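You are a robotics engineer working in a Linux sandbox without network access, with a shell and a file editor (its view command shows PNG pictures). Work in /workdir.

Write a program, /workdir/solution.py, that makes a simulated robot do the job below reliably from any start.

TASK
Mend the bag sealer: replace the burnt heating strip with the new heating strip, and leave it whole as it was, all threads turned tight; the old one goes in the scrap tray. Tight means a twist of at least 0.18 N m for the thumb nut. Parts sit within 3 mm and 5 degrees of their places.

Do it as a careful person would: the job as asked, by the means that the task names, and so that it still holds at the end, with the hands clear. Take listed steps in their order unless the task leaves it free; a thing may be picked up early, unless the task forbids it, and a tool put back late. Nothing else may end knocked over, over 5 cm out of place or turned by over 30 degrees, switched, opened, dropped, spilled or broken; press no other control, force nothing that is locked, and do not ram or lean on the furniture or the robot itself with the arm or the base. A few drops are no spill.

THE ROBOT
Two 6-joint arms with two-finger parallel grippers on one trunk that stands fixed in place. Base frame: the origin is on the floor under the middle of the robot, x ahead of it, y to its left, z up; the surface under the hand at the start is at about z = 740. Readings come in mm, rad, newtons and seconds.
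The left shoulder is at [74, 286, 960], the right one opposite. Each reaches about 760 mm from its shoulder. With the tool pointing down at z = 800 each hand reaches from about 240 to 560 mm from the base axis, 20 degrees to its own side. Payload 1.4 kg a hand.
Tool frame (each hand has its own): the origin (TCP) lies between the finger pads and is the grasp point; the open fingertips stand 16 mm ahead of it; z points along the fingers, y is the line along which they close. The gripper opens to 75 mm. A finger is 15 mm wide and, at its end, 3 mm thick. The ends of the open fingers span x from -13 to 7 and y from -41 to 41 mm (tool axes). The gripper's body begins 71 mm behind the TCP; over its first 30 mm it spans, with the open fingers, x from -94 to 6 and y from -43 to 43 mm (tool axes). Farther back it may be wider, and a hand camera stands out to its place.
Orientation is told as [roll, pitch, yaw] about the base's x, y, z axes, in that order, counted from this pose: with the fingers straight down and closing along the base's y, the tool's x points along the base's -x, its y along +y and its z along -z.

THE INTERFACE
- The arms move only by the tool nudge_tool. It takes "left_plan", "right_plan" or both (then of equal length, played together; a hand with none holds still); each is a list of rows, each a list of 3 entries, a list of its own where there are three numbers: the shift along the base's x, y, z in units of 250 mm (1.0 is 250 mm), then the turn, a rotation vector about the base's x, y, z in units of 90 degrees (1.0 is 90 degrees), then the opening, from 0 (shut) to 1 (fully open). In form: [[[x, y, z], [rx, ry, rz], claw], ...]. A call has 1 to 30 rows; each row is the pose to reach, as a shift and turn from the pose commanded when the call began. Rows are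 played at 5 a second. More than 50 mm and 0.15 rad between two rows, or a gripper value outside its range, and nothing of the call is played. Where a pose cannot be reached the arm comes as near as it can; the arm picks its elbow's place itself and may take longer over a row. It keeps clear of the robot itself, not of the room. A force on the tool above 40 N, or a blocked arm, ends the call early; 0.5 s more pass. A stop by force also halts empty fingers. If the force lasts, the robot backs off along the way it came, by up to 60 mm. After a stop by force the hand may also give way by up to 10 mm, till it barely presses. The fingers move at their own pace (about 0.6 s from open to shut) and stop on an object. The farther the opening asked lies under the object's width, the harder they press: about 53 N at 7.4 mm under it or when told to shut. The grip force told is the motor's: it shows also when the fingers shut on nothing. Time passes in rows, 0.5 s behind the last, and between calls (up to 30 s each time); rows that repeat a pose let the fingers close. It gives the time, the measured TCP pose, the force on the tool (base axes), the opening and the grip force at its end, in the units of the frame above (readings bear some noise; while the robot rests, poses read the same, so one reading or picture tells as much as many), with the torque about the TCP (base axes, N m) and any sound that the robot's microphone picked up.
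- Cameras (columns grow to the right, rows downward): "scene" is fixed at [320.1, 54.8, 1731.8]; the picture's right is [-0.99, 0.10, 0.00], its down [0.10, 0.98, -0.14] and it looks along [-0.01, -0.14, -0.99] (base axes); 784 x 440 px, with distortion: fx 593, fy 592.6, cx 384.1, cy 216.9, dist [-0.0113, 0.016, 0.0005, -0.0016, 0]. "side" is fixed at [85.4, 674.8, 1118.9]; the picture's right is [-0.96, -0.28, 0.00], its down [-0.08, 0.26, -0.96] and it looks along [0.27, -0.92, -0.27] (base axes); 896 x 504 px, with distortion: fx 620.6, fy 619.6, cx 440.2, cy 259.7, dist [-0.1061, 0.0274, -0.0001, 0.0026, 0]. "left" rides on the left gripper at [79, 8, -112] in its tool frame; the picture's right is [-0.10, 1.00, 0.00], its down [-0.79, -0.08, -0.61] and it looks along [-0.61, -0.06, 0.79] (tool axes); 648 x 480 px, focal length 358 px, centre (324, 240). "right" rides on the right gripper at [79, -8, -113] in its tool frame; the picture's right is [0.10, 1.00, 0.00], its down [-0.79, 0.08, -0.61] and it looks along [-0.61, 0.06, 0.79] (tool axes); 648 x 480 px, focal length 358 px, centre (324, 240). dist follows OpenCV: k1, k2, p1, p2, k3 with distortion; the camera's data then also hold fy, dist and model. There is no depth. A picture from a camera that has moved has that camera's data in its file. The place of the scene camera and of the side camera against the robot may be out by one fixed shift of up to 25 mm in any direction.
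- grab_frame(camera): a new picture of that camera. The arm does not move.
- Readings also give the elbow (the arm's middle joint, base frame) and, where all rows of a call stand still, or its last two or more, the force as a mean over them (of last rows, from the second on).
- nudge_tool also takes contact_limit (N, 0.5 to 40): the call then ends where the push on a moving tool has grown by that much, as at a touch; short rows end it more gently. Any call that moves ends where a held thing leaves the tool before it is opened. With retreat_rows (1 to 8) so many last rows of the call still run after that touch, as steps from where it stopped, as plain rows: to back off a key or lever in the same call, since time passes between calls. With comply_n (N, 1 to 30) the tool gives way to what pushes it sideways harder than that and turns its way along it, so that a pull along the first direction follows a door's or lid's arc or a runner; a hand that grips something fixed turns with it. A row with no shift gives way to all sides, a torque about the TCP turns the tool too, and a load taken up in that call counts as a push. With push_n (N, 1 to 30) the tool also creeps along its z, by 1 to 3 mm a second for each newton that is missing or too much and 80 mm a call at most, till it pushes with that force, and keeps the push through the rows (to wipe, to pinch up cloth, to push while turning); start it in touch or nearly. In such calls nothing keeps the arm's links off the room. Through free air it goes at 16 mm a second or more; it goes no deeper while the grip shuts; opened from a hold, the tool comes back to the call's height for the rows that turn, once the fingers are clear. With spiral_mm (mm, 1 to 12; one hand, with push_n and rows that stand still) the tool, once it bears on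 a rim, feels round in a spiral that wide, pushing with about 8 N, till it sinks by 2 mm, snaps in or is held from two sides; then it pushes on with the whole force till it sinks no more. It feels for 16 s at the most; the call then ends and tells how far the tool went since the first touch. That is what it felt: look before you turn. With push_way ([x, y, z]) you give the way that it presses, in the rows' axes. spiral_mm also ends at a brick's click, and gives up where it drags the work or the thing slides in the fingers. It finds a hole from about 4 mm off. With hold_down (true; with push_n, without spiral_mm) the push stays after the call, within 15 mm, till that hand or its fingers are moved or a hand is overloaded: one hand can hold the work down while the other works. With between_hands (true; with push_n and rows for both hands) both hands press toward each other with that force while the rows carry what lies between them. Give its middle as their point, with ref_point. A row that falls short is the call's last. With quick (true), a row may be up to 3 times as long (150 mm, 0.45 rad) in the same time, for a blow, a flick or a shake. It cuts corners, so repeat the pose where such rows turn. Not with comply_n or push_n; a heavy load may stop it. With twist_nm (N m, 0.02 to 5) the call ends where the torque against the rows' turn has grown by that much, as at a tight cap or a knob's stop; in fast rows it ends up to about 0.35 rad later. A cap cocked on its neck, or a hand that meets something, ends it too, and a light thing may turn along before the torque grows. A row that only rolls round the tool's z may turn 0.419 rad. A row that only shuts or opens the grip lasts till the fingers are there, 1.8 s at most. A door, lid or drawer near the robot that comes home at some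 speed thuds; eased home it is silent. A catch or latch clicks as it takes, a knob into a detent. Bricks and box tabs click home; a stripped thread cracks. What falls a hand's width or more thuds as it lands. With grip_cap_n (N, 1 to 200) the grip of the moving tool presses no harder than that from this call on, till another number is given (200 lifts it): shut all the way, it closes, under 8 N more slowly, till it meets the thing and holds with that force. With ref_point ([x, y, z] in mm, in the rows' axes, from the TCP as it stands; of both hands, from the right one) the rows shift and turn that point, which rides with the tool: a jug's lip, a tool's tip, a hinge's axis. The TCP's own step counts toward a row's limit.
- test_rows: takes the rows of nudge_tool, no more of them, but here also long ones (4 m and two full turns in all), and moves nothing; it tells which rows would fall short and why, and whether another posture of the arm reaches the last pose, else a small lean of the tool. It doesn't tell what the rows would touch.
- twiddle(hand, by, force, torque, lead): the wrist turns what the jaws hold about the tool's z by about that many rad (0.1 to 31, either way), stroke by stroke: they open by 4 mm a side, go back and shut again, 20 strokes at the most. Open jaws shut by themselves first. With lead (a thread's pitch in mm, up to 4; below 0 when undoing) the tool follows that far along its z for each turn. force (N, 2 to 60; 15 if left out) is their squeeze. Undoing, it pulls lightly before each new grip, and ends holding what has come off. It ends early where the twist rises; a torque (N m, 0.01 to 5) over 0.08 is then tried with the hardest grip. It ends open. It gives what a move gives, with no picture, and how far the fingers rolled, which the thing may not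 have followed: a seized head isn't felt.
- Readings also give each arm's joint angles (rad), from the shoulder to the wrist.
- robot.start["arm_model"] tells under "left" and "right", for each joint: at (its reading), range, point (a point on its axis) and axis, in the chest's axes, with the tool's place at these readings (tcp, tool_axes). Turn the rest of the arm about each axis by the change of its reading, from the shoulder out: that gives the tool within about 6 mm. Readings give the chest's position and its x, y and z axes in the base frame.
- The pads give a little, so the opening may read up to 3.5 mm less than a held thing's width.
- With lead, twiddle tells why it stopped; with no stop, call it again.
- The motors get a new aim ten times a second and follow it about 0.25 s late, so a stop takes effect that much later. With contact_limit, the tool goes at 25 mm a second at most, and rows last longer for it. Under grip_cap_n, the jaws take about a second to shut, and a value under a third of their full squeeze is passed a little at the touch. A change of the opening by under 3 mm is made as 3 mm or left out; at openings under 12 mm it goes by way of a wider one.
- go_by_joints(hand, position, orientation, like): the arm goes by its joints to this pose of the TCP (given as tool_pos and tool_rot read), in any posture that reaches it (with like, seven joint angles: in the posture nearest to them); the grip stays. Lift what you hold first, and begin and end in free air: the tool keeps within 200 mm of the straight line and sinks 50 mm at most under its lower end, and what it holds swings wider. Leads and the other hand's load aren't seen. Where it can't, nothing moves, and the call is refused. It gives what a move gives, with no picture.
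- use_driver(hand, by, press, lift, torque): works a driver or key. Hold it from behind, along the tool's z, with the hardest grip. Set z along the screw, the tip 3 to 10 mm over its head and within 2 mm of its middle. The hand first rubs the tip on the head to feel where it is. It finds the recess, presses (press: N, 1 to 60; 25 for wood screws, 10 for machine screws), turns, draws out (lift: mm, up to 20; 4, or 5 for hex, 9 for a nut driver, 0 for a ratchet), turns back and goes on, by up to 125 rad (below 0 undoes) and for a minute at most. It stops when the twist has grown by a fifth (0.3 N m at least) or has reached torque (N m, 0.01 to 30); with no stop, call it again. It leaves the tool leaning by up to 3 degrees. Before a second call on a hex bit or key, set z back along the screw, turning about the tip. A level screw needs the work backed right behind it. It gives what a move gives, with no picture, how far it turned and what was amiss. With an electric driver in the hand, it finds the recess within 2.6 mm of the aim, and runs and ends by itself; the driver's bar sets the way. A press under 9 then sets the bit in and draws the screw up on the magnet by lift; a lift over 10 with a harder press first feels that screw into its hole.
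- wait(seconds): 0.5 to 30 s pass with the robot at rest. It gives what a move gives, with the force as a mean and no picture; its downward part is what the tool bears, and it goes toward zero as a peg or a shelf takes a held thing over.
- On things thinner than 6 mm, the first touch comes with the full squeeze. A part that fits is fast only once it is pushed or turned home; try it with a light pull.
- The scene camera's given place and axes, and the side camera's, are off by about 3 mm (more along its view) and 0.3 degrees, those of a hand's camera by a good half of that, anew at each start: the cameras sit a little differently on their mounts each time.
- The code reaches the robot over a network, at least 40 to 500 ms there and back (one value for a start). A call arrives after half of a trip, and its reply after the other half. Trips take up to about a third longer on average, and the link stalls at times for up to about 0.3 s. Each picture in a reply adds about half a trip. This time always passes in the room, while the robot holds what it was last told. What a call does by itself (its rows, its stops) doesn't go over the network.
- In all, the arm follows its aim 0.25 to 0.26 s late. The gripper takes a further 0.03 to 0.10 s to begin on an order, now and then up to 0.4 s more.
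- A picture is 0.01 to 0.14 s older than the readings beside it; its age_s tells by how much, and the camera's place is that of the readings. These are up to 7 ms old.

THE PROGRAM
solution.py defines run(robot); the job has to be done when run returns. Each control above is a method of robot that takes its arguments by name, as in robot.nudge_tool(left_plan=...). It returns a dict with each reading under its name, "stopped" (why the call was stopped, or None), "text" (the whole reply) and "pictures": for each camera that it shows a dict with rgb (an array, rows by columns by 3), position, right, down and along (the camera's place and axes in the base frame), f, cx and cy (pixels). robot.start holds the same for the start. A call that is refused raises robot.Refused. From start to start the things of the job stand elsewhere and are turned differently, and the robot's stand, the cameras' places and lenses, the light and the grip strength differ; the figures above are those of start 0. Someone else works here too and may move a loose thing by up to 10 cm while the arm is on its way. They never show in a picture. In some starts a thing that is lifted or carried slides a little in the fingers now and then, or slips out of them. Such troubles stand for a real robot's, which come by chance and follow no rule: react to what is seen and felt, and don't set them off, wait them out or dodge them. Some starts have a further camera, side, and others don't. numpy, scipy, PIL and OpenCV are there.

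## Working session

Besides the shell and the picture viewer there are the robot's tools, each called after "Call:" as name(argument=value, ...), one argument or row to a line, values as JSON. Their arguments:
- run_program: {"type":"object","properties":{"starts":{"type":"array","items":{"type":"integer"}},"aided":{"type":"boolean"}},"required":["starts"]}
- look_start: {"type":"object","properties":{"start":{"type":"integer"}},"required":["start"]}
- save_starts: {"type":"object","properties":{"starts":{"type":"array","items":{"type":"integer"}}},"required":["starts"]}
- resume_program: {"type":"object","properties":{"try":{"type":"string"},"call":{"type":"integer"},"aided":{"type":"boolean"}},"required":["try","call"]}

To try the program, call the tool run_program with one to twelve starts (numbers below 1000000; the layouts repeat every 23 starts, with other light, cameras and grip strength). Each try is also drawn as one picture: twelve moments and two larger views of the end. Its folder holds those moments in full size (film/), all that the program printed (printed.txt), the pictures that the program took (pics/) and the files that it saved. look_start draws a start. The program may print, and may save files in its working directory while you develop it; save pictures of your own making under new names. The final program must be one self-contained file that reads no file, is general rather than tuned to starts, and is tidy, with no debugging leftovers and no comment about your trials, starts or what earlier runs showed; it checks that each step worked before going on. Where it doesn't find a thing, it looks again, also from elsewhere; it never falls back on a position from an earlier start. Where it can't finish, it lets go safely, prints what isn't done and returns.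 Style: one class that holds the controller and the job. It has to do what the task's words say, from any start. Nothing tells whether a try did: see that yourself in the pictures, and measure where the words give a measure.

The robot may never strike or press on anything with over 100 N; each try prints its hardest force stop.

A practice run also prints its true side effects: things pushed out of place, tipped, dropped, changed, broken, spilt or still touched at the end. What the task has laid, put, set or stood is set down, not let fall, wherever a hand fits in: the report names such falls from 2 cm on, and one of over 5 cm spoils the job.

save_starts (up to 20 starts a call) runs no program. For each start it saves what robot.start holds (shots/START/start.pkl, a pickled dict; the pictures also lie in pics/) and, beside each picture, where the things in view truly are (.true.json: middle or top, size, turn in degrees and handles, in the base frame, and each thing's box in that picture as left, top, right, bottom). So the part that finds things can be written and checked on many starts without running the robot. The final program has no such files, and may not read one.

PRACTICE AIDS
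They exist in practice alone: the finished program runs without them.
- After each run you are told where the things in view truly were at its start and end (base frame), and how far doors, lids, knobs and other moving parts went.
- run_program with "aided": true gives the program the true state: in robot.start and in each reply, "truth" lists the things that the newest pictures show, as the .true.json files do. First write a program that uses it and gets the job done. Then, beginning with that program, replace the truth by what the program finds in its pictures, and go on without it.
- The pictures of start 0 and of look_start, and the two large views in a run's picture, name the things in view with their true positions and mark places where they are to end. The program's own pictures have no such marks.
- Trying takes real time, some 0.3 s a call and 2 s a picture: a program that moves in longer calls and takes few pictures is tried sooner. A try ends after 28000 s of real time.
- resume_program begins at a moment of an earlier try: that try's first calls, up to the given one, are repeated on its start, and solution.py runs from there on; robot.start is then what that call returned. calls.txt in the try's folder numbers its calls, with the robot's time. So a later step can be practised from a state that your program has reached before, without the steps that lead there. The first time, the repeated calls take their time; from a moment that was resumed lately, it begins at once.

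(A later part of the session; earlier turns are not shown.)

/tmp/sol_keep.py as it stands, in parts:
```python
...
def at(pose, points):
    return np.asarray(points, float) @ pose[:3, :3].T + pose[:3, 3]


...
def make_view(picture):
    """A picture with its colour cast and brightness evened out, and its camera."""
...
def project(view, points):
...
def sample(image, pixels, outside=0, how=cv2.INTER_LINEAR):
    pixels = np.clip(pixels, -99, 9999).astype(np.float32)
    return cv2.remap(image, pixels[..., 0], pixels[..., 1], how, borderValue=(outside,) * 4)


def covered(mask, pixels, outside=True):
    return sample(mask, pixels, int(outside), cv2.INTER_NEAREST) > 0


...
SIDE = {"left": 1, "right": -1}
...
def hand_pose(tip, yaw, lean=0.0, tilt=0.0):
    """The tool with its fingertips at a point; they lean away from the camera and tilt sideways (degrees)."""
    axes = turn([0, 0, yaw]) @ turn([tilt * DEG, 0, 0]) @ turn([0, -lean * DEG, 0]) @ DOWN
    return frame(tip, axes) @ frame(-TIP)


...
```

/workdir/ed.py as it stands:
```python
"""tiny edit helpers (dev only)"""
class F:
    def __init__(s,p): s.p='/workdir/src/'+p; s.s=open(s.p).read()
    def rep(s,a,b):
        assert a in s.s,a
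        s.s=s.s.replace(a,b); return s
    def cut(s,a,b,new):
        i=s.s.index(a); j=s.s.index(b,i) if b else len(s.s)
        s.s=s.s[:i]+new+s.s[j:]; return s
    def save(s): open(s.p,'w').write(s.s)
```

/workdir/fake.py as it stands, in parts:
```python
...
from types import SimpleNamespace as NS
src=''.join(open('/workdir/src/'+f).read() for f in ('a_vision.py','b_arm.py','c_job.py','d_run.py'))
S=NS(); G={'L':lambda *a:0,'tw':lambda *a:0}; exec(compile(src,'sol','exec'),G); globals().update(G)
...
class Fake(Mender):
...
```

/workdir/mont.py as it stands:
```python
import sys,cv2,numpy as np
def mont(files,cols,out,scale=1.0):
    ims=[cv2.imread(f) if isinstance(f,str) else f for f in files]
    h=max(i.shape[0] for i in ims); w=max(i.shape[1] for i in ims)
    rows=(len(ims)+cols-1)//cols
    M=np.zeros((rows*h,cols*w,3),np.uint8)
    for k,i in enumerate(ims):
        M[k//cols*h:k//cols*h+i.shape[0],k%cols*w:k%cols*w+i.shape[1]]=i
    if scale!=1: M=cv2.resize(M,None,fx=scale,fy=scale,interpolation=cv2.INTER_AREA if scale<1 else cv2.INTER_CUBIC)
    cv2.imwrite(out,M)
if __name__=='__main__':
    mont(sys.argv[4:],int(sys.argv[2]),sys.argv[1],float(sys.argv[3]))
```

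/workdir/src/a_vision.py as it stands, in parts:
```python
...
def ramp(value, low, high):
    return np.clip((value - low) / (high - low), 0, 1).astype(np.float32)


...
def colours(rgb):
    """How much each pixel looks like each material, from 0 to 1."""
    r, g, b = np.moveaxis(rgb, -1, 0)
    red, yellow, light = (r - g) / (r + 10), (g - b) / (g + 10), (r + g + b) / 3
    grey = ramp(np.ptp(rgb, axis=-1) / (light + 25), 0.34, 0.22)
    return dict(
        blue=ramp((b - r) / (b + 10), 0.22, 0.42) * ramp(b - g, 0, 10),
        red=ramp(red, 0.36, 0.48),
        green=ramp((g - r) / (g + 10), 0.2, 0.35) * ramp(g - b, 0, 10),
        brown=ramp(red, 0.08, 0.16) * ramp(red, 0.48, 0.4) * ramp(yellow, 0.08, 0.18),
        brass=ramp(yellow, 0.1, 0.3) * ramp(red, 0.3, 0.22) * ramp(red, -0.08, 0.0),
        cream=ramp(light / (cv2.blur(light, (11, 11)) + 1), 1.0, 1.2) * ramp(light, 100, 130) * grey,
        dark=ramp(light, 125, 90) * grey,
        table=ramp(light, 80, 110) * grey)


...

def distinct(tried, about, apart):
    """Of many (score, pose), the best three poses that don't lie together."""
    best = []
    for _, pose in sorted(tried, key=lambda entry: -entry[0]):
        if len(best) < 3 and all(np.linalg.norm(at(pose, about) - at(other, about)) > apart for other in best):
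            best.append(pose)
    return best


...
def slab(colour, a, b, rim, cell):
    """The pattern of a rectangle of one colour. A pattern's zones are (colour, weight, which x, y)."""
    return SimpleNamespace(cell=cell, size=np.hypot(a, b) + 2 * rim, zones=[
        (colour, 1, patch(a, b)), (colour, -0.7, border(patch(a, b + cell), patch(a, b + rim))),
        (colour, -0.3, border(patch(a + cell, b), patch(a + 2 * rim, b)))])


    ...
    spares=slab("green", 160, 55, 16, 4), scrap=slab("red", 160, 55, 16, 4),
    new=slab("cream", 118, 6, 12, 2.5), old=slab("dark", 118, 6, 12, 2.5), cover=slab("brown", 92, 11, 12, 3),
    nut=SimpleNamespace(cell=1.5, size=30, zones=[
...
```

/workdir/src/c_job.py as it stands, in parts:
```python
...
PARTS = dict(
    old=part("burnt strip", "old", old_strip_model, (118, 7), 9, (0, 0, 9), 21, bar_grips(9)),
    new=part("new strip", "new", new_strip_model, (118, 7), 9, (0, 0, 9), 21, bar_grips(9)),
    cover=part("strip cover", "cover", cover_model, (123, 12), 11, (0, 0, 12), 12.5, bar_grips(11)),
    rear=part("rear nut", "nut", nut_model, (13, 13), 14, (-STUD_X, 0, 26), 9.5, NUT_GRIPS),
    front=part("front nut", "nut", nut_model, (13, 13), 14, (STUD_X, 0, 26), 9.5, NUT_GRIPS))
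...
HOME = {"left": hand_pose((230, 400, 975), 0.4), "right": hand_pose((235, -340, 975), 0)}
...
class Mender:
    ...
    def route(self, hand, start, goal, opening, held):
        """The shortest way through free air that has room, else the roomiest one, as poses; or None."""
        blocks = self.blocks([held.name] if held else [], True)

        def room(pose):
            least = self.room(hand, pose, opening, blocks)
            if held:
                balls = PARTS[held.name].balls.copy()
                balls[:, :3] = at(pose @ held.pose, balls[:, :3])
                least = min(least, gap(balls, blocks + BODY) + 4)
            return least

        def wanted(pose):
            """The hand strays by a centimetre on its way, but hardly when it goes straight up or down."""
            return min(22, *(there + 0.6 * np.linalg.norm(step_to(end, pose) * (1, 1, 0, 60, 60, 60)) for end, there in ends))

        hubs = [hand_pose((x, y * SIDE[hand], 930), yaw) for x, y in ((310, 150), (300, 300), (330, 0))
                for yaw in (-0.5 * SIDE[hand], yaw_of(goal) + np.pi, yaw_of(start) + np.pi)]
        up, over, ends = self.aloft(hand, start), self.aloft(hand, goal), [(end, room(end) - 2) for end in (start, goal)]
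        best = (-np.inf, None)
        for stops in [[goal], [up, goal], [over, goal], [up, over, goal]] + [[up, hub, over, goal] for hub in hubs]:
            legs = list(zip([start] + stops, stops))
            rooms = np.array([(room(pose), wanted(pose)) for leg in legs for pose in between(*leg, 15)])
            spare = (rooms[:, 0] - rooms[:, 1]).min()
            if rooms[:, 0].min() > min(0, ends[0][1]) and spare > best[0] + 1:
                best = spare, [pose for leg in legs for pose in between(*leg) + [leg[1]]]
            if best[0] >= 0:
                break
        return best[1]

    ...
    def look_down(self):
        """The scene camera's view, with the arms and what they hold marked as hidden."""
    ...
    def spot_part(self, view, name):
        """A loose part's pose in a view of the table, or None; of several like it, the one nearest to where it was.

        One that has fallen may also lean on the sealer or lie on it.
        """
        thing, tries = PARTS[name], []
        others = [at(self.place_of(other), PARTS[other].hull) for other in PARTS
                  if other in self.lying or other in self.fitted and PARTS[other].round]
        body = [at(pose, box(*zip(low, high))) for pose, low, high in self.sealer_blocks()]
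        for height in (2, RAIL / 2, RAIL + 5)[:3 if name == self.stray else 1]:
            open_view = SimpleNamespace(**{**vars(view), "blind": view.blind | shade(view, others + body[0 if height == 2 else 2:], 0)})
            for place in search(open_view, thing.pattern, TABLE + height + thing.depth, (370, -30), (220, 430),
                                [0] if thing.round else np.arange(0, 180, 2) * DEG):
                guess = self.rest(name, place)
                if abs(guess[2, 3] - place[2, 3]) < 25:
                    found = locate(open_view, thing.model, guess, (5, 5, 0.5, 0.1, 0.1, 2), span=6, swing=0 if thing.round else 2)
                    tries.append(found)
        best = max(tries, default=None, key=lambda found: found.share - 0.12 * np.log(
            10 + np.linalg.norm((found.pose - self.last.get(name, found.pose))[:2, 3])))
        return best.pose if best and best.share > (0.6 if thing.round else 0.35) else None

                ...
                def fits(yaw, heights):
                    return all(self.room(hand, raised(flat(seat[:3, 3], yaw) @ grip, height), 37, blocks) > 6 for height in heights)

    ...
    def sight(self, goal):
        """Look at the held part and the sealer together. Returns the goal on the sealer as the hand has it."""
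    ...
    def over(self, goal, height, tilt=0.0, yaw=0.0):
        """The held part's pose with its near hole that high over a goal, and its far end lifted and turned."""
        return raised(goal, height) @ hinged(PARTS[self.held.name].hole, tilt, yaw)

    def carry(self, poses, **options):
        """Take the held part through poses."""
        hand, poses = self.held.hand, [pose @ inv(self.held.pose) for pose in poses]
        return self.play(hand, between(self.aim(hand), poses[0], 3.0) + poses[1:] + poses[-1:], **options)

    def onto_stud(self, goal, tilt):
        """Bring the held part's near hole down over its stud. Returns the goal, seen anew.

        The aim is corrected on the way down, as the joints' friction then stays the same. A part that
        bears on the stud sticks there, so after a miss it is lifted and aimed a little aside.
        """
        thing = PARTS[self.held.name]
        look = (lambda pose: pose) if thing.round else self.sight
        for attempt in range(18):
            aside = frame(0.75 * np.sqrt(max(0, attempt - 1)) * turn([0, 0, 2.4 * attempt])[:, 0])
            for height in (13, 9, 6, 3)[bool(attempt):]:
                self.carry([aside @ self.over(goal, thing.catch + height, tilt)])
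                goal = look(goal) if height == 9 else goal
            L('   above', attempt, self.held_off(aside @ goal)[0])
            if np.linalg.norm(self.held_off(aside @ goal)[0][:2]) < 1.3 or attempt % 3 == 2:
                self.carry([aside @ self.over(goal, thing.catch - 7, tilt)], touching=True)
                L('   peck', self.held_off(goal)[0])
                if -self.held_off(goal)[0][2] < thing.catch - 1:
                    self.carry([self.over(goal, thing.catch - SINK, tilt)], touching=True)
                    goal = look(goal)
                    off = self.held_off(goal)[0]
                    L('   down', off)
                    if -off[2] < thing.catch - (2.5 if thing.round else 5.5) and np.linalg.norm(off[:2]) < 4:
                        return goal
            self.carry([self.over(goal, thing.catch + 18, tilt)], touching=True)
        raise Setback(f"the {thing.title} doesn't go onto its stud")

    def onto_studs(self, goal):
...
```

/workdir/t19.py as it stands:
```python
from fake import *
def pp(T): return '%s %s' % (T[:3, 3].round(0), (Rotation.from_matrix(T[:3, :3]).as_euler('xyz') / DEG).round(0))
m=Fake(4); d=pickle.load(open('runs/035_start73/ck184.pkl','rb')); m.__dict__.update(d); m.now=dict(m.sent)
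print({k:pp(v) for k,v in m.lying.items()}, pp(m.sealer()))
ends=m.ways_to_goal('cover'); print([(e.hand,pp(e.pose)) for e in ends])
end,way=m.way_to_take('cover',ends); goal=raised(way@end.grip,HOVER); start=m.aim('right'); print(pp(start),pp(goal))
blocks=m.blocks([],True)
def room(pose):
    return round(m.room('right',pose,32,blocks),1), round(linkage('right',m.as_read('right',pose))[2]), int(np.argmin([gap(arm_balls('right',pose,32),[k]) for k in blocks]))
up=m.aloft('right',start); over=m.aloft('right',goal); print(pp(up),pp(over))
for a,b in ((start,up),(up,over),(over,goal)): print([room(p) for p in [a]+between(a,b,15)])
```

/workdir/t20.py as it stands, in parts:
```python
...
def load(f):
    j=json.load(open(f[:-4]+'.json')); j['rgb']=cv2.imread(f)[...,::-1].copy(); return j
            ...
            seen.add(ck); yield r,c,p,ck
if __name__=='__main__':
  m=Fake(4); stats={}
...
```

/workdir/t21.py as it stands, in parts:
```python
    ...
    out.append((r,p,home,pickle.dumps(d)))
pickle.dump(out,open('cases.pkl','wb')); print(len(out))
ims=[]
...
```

View /workdir/v/a.png

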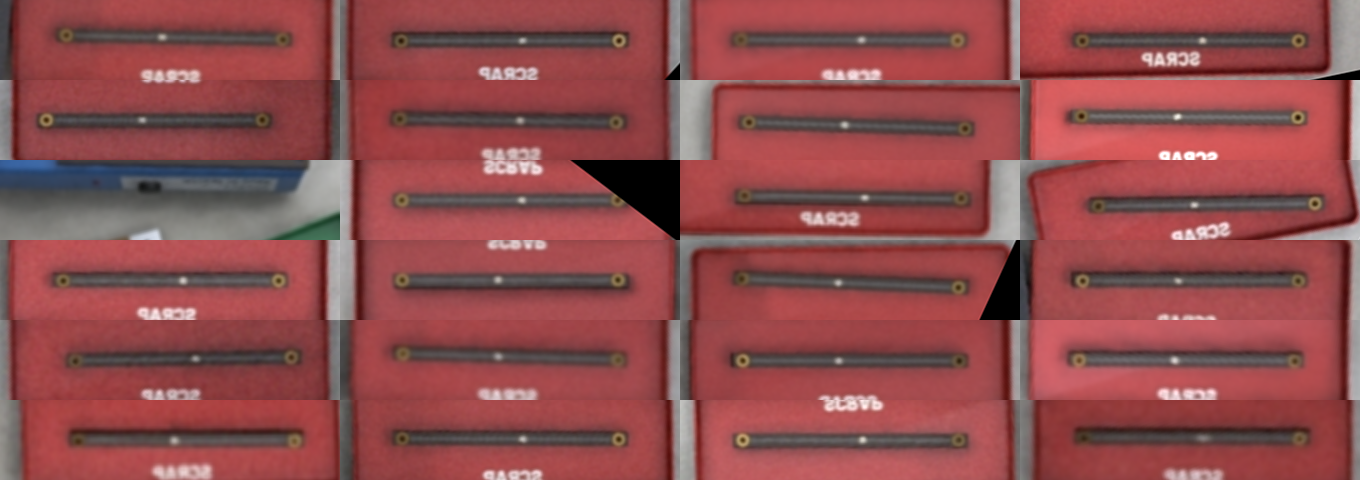

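```bash
cd /workdir && cat > t22.py <<'E'
"""search scores: true against false"""
from t20 import *
def views(name):
    m=Fake(4)
    for r,p,home,d in pickle.load(open('cases.pkl','rb')):
        d=pickle.loads(d)
        if name not in d['lying'] or (name=='old' and not home): continue
        m.__dict__.update(d); m.now=dict(HOME) if home else dict(m.sent); m.held=None; m.last={}
        pic=load(p); m.robot.grab_frame=lambda camera: dict(pictures={'scene':pic}); v=m.look_down()
        ref=m.lying.pop(name)
        vis=1-covered(v.blind,project(v,at(ref,PARTS[name].balls[:,:3]))[None]).mean()
        yield m,v,ref,vis,r[5:]+'/'+p[-13:-10]
def study(name,every=1):
    rows=[]
    for k,(m,v,ref,vis,tag) in enumerate(views(name)):
        if k%every: continue
        scores=[]; dis=G['distinct']; loc=G['locate']; fits=[]
        def spy(tried,about,apart):
            b=dis(tried,about,apart)
            if apart==20: scores.extend((next(s for s,p in tried if p is q),q) for q in b)
            return b
        def spy2(view,model,guess,*a,**k):
            f=loc(view,model,guess,*a,**k); fits.append(f); return f
        G['distinct']=spy; G['locate']=spy2; got=m.spot_part(v,name); G['distinct']=dis; G['locate']=loc
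        c=[(round(float(s),2),round(float(f.share),2),int(np.linalg.norm((f.pose-ref)[:2,3]))) for (s,q),f in zip(scores,fits)]
        rows.append((tag,vis,c,None if got is None else int(np.linalg.norm((got-ref)[:2,3]))))
    return rows
def report(rows,near=25):
    T=np.array([max([x[:2] for x in c if x[2]<near],default=(0,0)) for t,vis,c,e in rows if vis>.9])
    F=np.array([x[:2] for t,vis,c,e in rows for x in c if x[2]>130] or [(0,0)])
    print('true score',np.percentile(T[:,0],[0,5,10,25,50]).round(2),'share',np.percentile(T[:,1],[0,5,10,25,50]).round(2),'sum',np.percentile(T.sum(1),[0,5,10,25,50]).round(2))
    print('false score',np.percentile(F[:,0],[50,75,90,100]).round(2),'share',np.percentile(F[:,1],[50,75,90,100]).round(2),'sum',np.percentile(F.sum(1),[50,75,90,100]).round(2),len(F))
    for t,vis,c,e in rows:
        if vis>.7 and (e is None or e>near): print('  ',t,round(vis,2),e,c)
if __name__=='__main__':
    for n in sys.argv[1:]: print(n); report(study(n))
E
(python t22.py old > /tmp/o1 2>&1 &  python t22.py new rear > /tmp/o2 2>&1; wait); cat /tmp/o1 /tmp/o2
```

```text
old
true score [0.   0.46 0.46 0.59 0.65] share [0.   0.38 0.41 0.53 0.83] sum [0.   0.84 0.87 1.17 1.48]
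false score [0.48 0.57 0.61 0.65] share [0.35 0.37 0.4  0.47] sum [0.86 0.92 0.96 1.  ] 50
   028_start27/286 1.0 32 [(0.68, 0.49, 0), (0.67, 0.51, 32), (0.57, 0.31, 312)]
   028_start31/197 1.0 189 [(0.46, 0.36, 0), (0.43, 0.3, 86), (0.4, 0.37, 189)]
   035_start74/204 1.0 430 [(0.45, 0.4, 430), (0.44, 0.39, 359), (0.38, 0.11, 301)]
new
true score [0.   0.49 0.56 0.76 0.79] share [0.   0.58 0.6  0.64 0.7 ] sum [0.   1.28 1.36 1.39 1.5 ]
false score [0.47 0.53 0.54 0.65] share [0.16 0.18 0.22 0.41] sum [0.63 0.66 0.71 0.92] 49
   032_start39/178 0.83 None [(0.49, 0.13, 514), (0.48, 0.12, 256), (0.43, 0.17, 233)]
   032_start42/185 1.0 None [(0.36, 0.2, 55)]
   032_start44/243 1.0 287 [(0.48, 0.16, 360), (0.42, 0.4, 287), (0.4, 0.13, 402), (0.6, 0.25, 19), (0.49, 0.14, 41)]
rear
true score [0.   0.77 0.82 0.85 0.88] share [0.   0.66 0.75 0.82 0.88] sum [0.   1.48 1.6  1.67 1.74]
false score [0.37 0.44 0.45 0.9 ] share [0.28 0.4  0.55 0.67] sum [0.7  0.81 1.03 1.19] 50
   032_start38/194 1.0 26 [(0.77, 0.78, 26), (0.45, 0.32, 602), (0.35, 0.24, 583)]
   032_start39/344 1.0 None [(0.64, 0.58, 8)]
   032_start44/243 1.0 None [(0.32, 0.3, 143)]
```

```bash
cd /workdir && cat > t23.py <<'E'
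from t22 import *
ims=[]
for k,(m,v,ref,vis,tag) in enumerate(views('old')):
    if not any(t in tag for t in ('start27/286','start31/197','start74/204','start34/398','start68')): continue
    xs,ys=np.meshgrid(np.arange(-100,100,2.5),np.arange(-25,26,2.5)); P=at(ref,np.stack([xs,ys,0*xs],-1))
    c=np.median(sample(v.rgb,project(v,P)),axis=1); print(tag); print(c.T.astype(int))
E
python t23.py 2>&1 | cut -c1-120 | paste -sd' ' | sed 's/ \+/ /g; s/0[23][0-9]_/\n&/g; s/\] \[/]\n [/g'
```

```text
028_start27/286 [[155 154 153 149 144 139 129 101 73 73 80 70 68 85 111 125 134 140 144 147 148]
 [ 68 68 69 68 67 66 67 62 56 68 77 64 53 52 61 63 67 69 70 70 71]
 [ 70 71 71 71 70 69 70 63 55 68 80 65 53 53 64 67 71 73 74 75 74]] 
028_start31/197 [[ 49 69 78 84 86 81 74 71 74 79 83 89 95 102 110 118 124 127 130 133 136]
 [ 68 82 86 90 91 86 77 74 75 79 84 90 96 103 110 118 123 127 130 133 136]
 [ 95 99 95 96 95 89 80 75 74 77 81 87 93 100 107 114 119 123 126 128 131]] 
032_start34/398 [[178 174 169 163 156 142 112 88 92 91 78 78 96 126 139 148 154 157 158 156 151]
 [ 76 75 73 72 71 70 65 65 83 85 69 55 54 61 62 62 64 64 64 62 59]
 [ 78 77 75 73 72 71 65 64 82 84 67 53 54 62 63 63 65 65 64 63 59]] 
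035_start68/429 [[162 159 155 148 138 126 96 73 73 85 84 78 102 137 151 157 162 165 167 168 168]
 [ 72 72 71 69 67 65 54 52 65 80 78 63 63 72 72 72 73 74 74 74 74]
 [ 74 74 73 71 69 67 55 51 64 81 79 62 63 74 74 74 75 75 75 75 75]] 
035_start74/204 [[228 225 221 216 208 198 183 147 110 107 117 103 102 131 171 190 201 210 218 223 220]
 [ 93 92 92 91 90 90 90 84 80 98 111 92 74 68 75 77 78 81 83 83 84]
 [ 92 92 91 91 89 89 89 81 75 93 107 86 68 64 74 75 77 79 81 81 81]]
```

```bash
cd /workdir && python - <<'E'
from ed import F
f=F('a_vision.py')
f.rep('''    grey = ramp(np.ptp(rgb, axis=-1) / (light + 25), 0.34, 0.22)
''','''    peak, tint = rgb.max(-1), np.ptp(rgb, axis=-1) / (light + 25)
    grey, ground = ramp(tint, 0.34, 0.22), cv2.morphologyEx(peak, cv2.MORPH_CLOSE, np.ones((11, 11), np.uint8))
''')
f.rep('''        dark=ramp(light, 125, 90) * grey,
''','''        dark=ramp(light, 125, 90) * grey,
        burnt=ramp(peak / (ground + 1), 0.88, 0.68) * ramp(tint, 0.5, 0.32),
''')
f.rep('old=slab("dark"','old=slab("burnt"')
f.save()
E
python t22.py old
```

```text
old
true score [0.   0.   0.   0.74 0.77] share [0.   0.   0.   0.81 0.87] sum [0.   0.   0.   1.56 1.65]
false score [0.48 0.52 0.54 0.72] share [0.29 0.3  0.36 0.48] sum [0.77 0.84 0.94 1.11] 34
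   028_start31/182 1.0 None [(0.48, 0.29, 261), (0.46, 0.2, 239), (0.45, 0.21, 242)]
   028_start31/185 1.0 None [(0.48, 0.29, 265), (0.46, 0.2, 240), (0.46, 0.19, 242)]
   028_start31/188 1.0 None [(0.48, 0.29, 262), (0.46, 0.2, 239), (0.44, 0.22, 242)]
   028_start31/191 1.0 None [(0.48, 0.28, 261), (0.46, 0.2, 239), (0.43, 0.24, 264)]
   028_start31/194 1.0 None [(0.48, 0.29, 265), (0.47, 0.23, 240), (0.45, 0.23, 241)]
   028_start31/197 1.0 None [(0.48, 0.3, 261), (0.46, 0.2, 239), (0.45, 0.22, 241)]
   028_start31/200 1.0 None [(0.49, 0.29, 264), (0.47, 0.22, 240), (0.47, 0.2, 241)]
```

```bash
cd /workdir && python mont.py v/a.png 2 0.9 runs/028_start31/pics/197_scene.png runs/032_start39/pics/178_scene.png runs/032_start42/pics/185_scene.png runs/032_start44/pics/243_scene.png; cat runs/028_start31/printed.txt | head -4; grep -h "STRAY\|SETBACK" runs/032_start44/log.txt runs/032_start42/log.txt | cut -c1-140
```

```text
Setback: the burnt strip slipped out of the fingers.
Setback: no place to put the burnt strip down.
Setback: no place to put the burnt strip down.
Setback: no place to put the burnt strip down.
 444.0 #203 !! SETBACK check_seat the new strip isn't down on both studs
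 491.4 #217    STRAY new [484.5 -72.7 824.3] [-0.   0.  88.2] truth []
 871.2 #414 !! SETBACK approach the rear nut isn't where it was
 448.4 #212 !! SETBACK approach the strip cover isn't where it was
```

View /workdir/v/a.png

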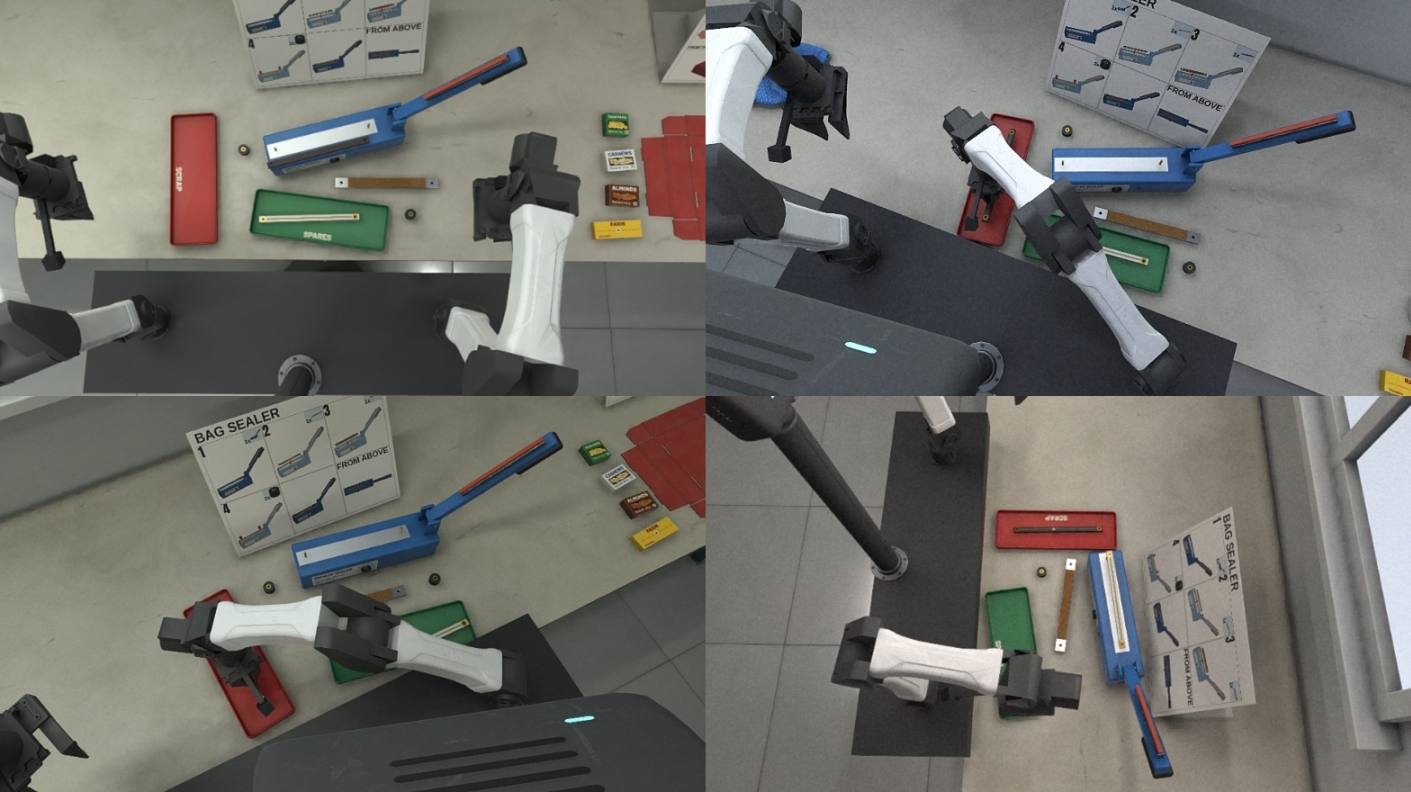

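```bash
cd /workdir && python - <<'E'
from ed import F
f=F('c_job.py')
f.rep('''        hubs = [hand_pose((x, y * SIDE[hand], 930), yaw) for x, y in ((310, 150), (300, 300), (330, 0))
''','''        hubs = [hand_pose((x, y, 930), yaw) for x, y in ((310, 150 * SIDE[hand]), (300, 300 * SIDE[hand]), (330, 0), self.belief[12:14])
''')
f.rep('''            self.carry([self.over(goal, thing.catch + 18, tilt)], touching=True)
''','''            self.carry([self.over(goal, thing.catch + 18, tilt)], touching=True)
            goal = self.sight(goal) if thing.round else goal
''')
f.rep("best.share > (0.6 if thing.round else 0.35)","best.share > (0.6 if thing.round else 0.55 - 0.05 * min(self.tries, 4))")
f.save()
E
cat >> t19.py <<'E'
print(len(m.route('right',start,goal,32,None) or []))
E
python t19.py | tail -1; grep -l "slipped out" runs/*/printed.txt | while read f; do echo $f $(grep "slipped out" $f | cut -c14-26) $(tail -2 $f | head -1 | cut -c1-20); done
python mont.py v/a.png 3 0.75 runs/033_start49/pics/{184_left,191_left,199_right,203_right}.png runs/033_start46/pics/{240_left,276_left}.png runs/033_start55/pics/{126_left,128_left,135_left}.png
```

```text
34
runs/021_start1/printed.txt rear nut slip Not done: screw the
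runs/021_start10/printed.txt front nut sli Not done: screw the
runs/021_start4/printed.txt rear nut slip Not done: screw the
runs/028_start29/printed.txt rear nut slip Not done: screw the
runs/028_start31/printed.txt burnt strip s Not done: lay the bu
runs/032_start36/printed.txt rear nut slip The sealer is mended
runs/033_start45/printed.txt new strip sli The sealer is mended
runs/033_start47/printed.txt rear nut slip The sealer is mended
runs/033_start49/printed.txt strip cover s Not done: pick up th
runs/035_start69/printed.txt new strip sli The sealer is mended
```

View /workdir/v/a.png

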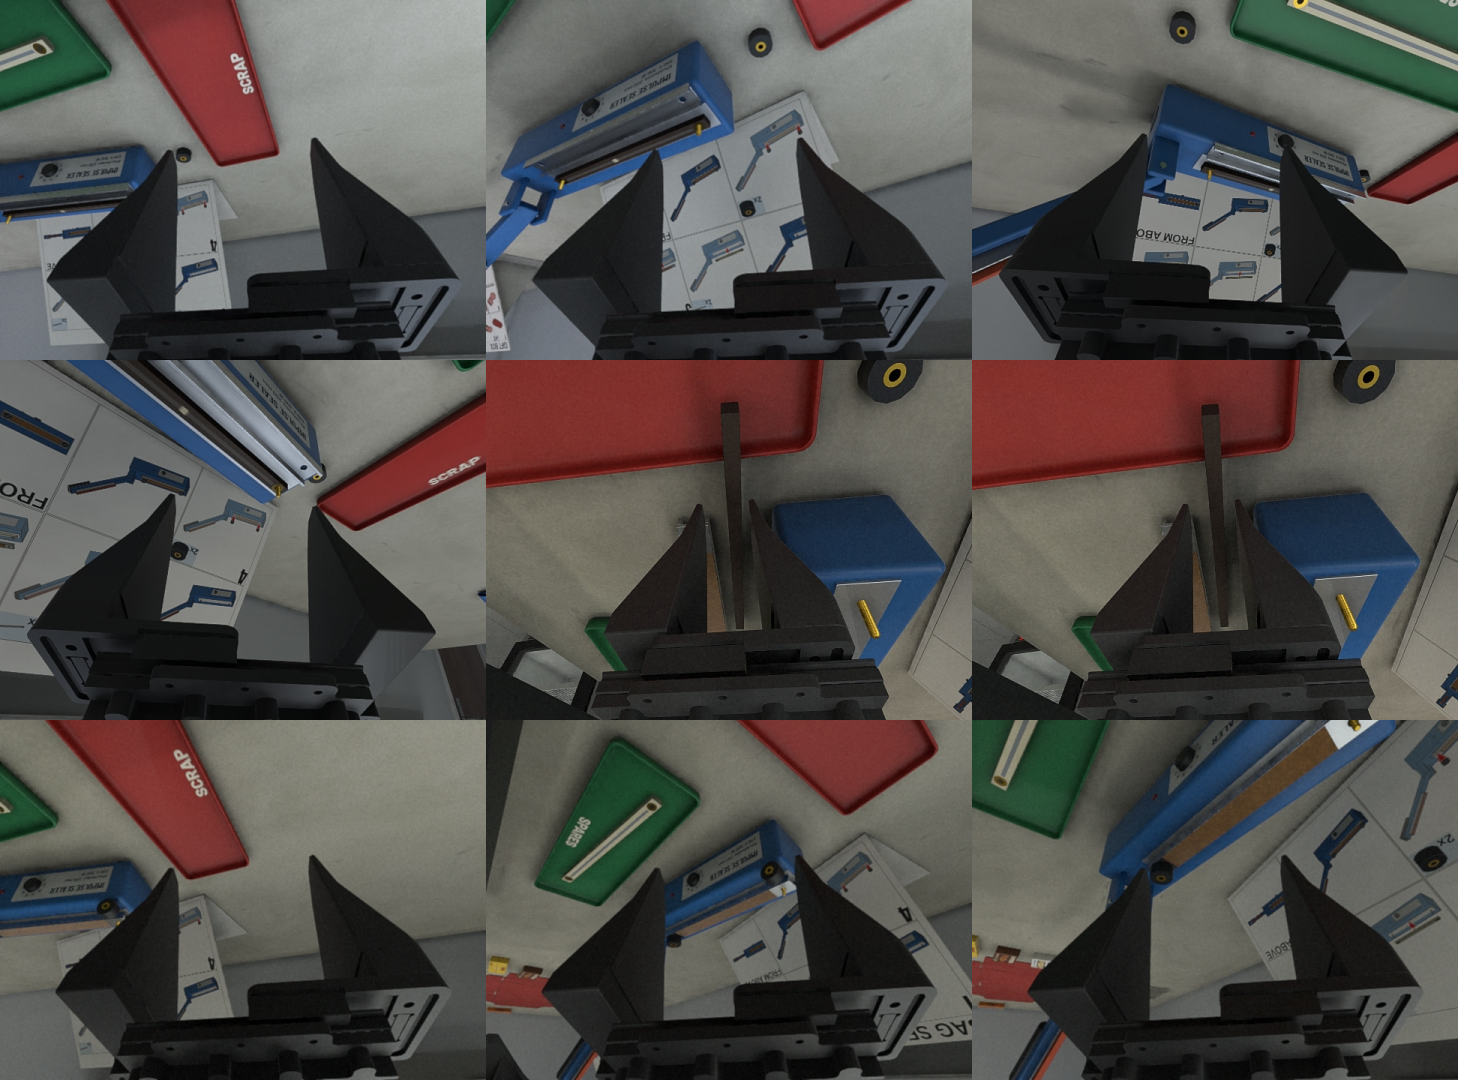

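```bash
cd /workdir
cat > t24.py <<'E'
from t20 import *
from mont import mont
ims=[]
for r,a,b,ck in (('033_start49',26,177,None),('033_start46',27,199,None),('033_start55',26,119,None),('028_start31',None,182,None),('033_start48',None,None,None),('033_start50',None,None,None)):
    fs=sorted(glob.glob(f'runs/{r}/pics/*_scene.png'))
    fa=fs[3]; fb=f'runs/{r}/pics/{b}_scene.png' if b else fs[4]
    va,vb=make_view(load(fa)),make_view(load(fb))
    d=abs(va.rgb-vb.rgb).max(-1)/(np.maximum(va.rgb,vb.rgb).max(-1)+20)
    xs,ys=np.meshgrid(np.arange(150,620,1.5),np.arange(-400,300,1.5),indexing='ij'); P=np.stack([xs,ys,0*xs+790],-1); px=project(vb,P)
    ims+=[np.clip(sample(vb.rgb,px)[...,::-1],0,255).astype('u1'),np.dstack([sample(np.clip(d*800,0,255),px)]*3).astype('u1')]
mont(ims,4,'v/a.png',0.85)
E
python t24.py
```

```text
(no output)
```

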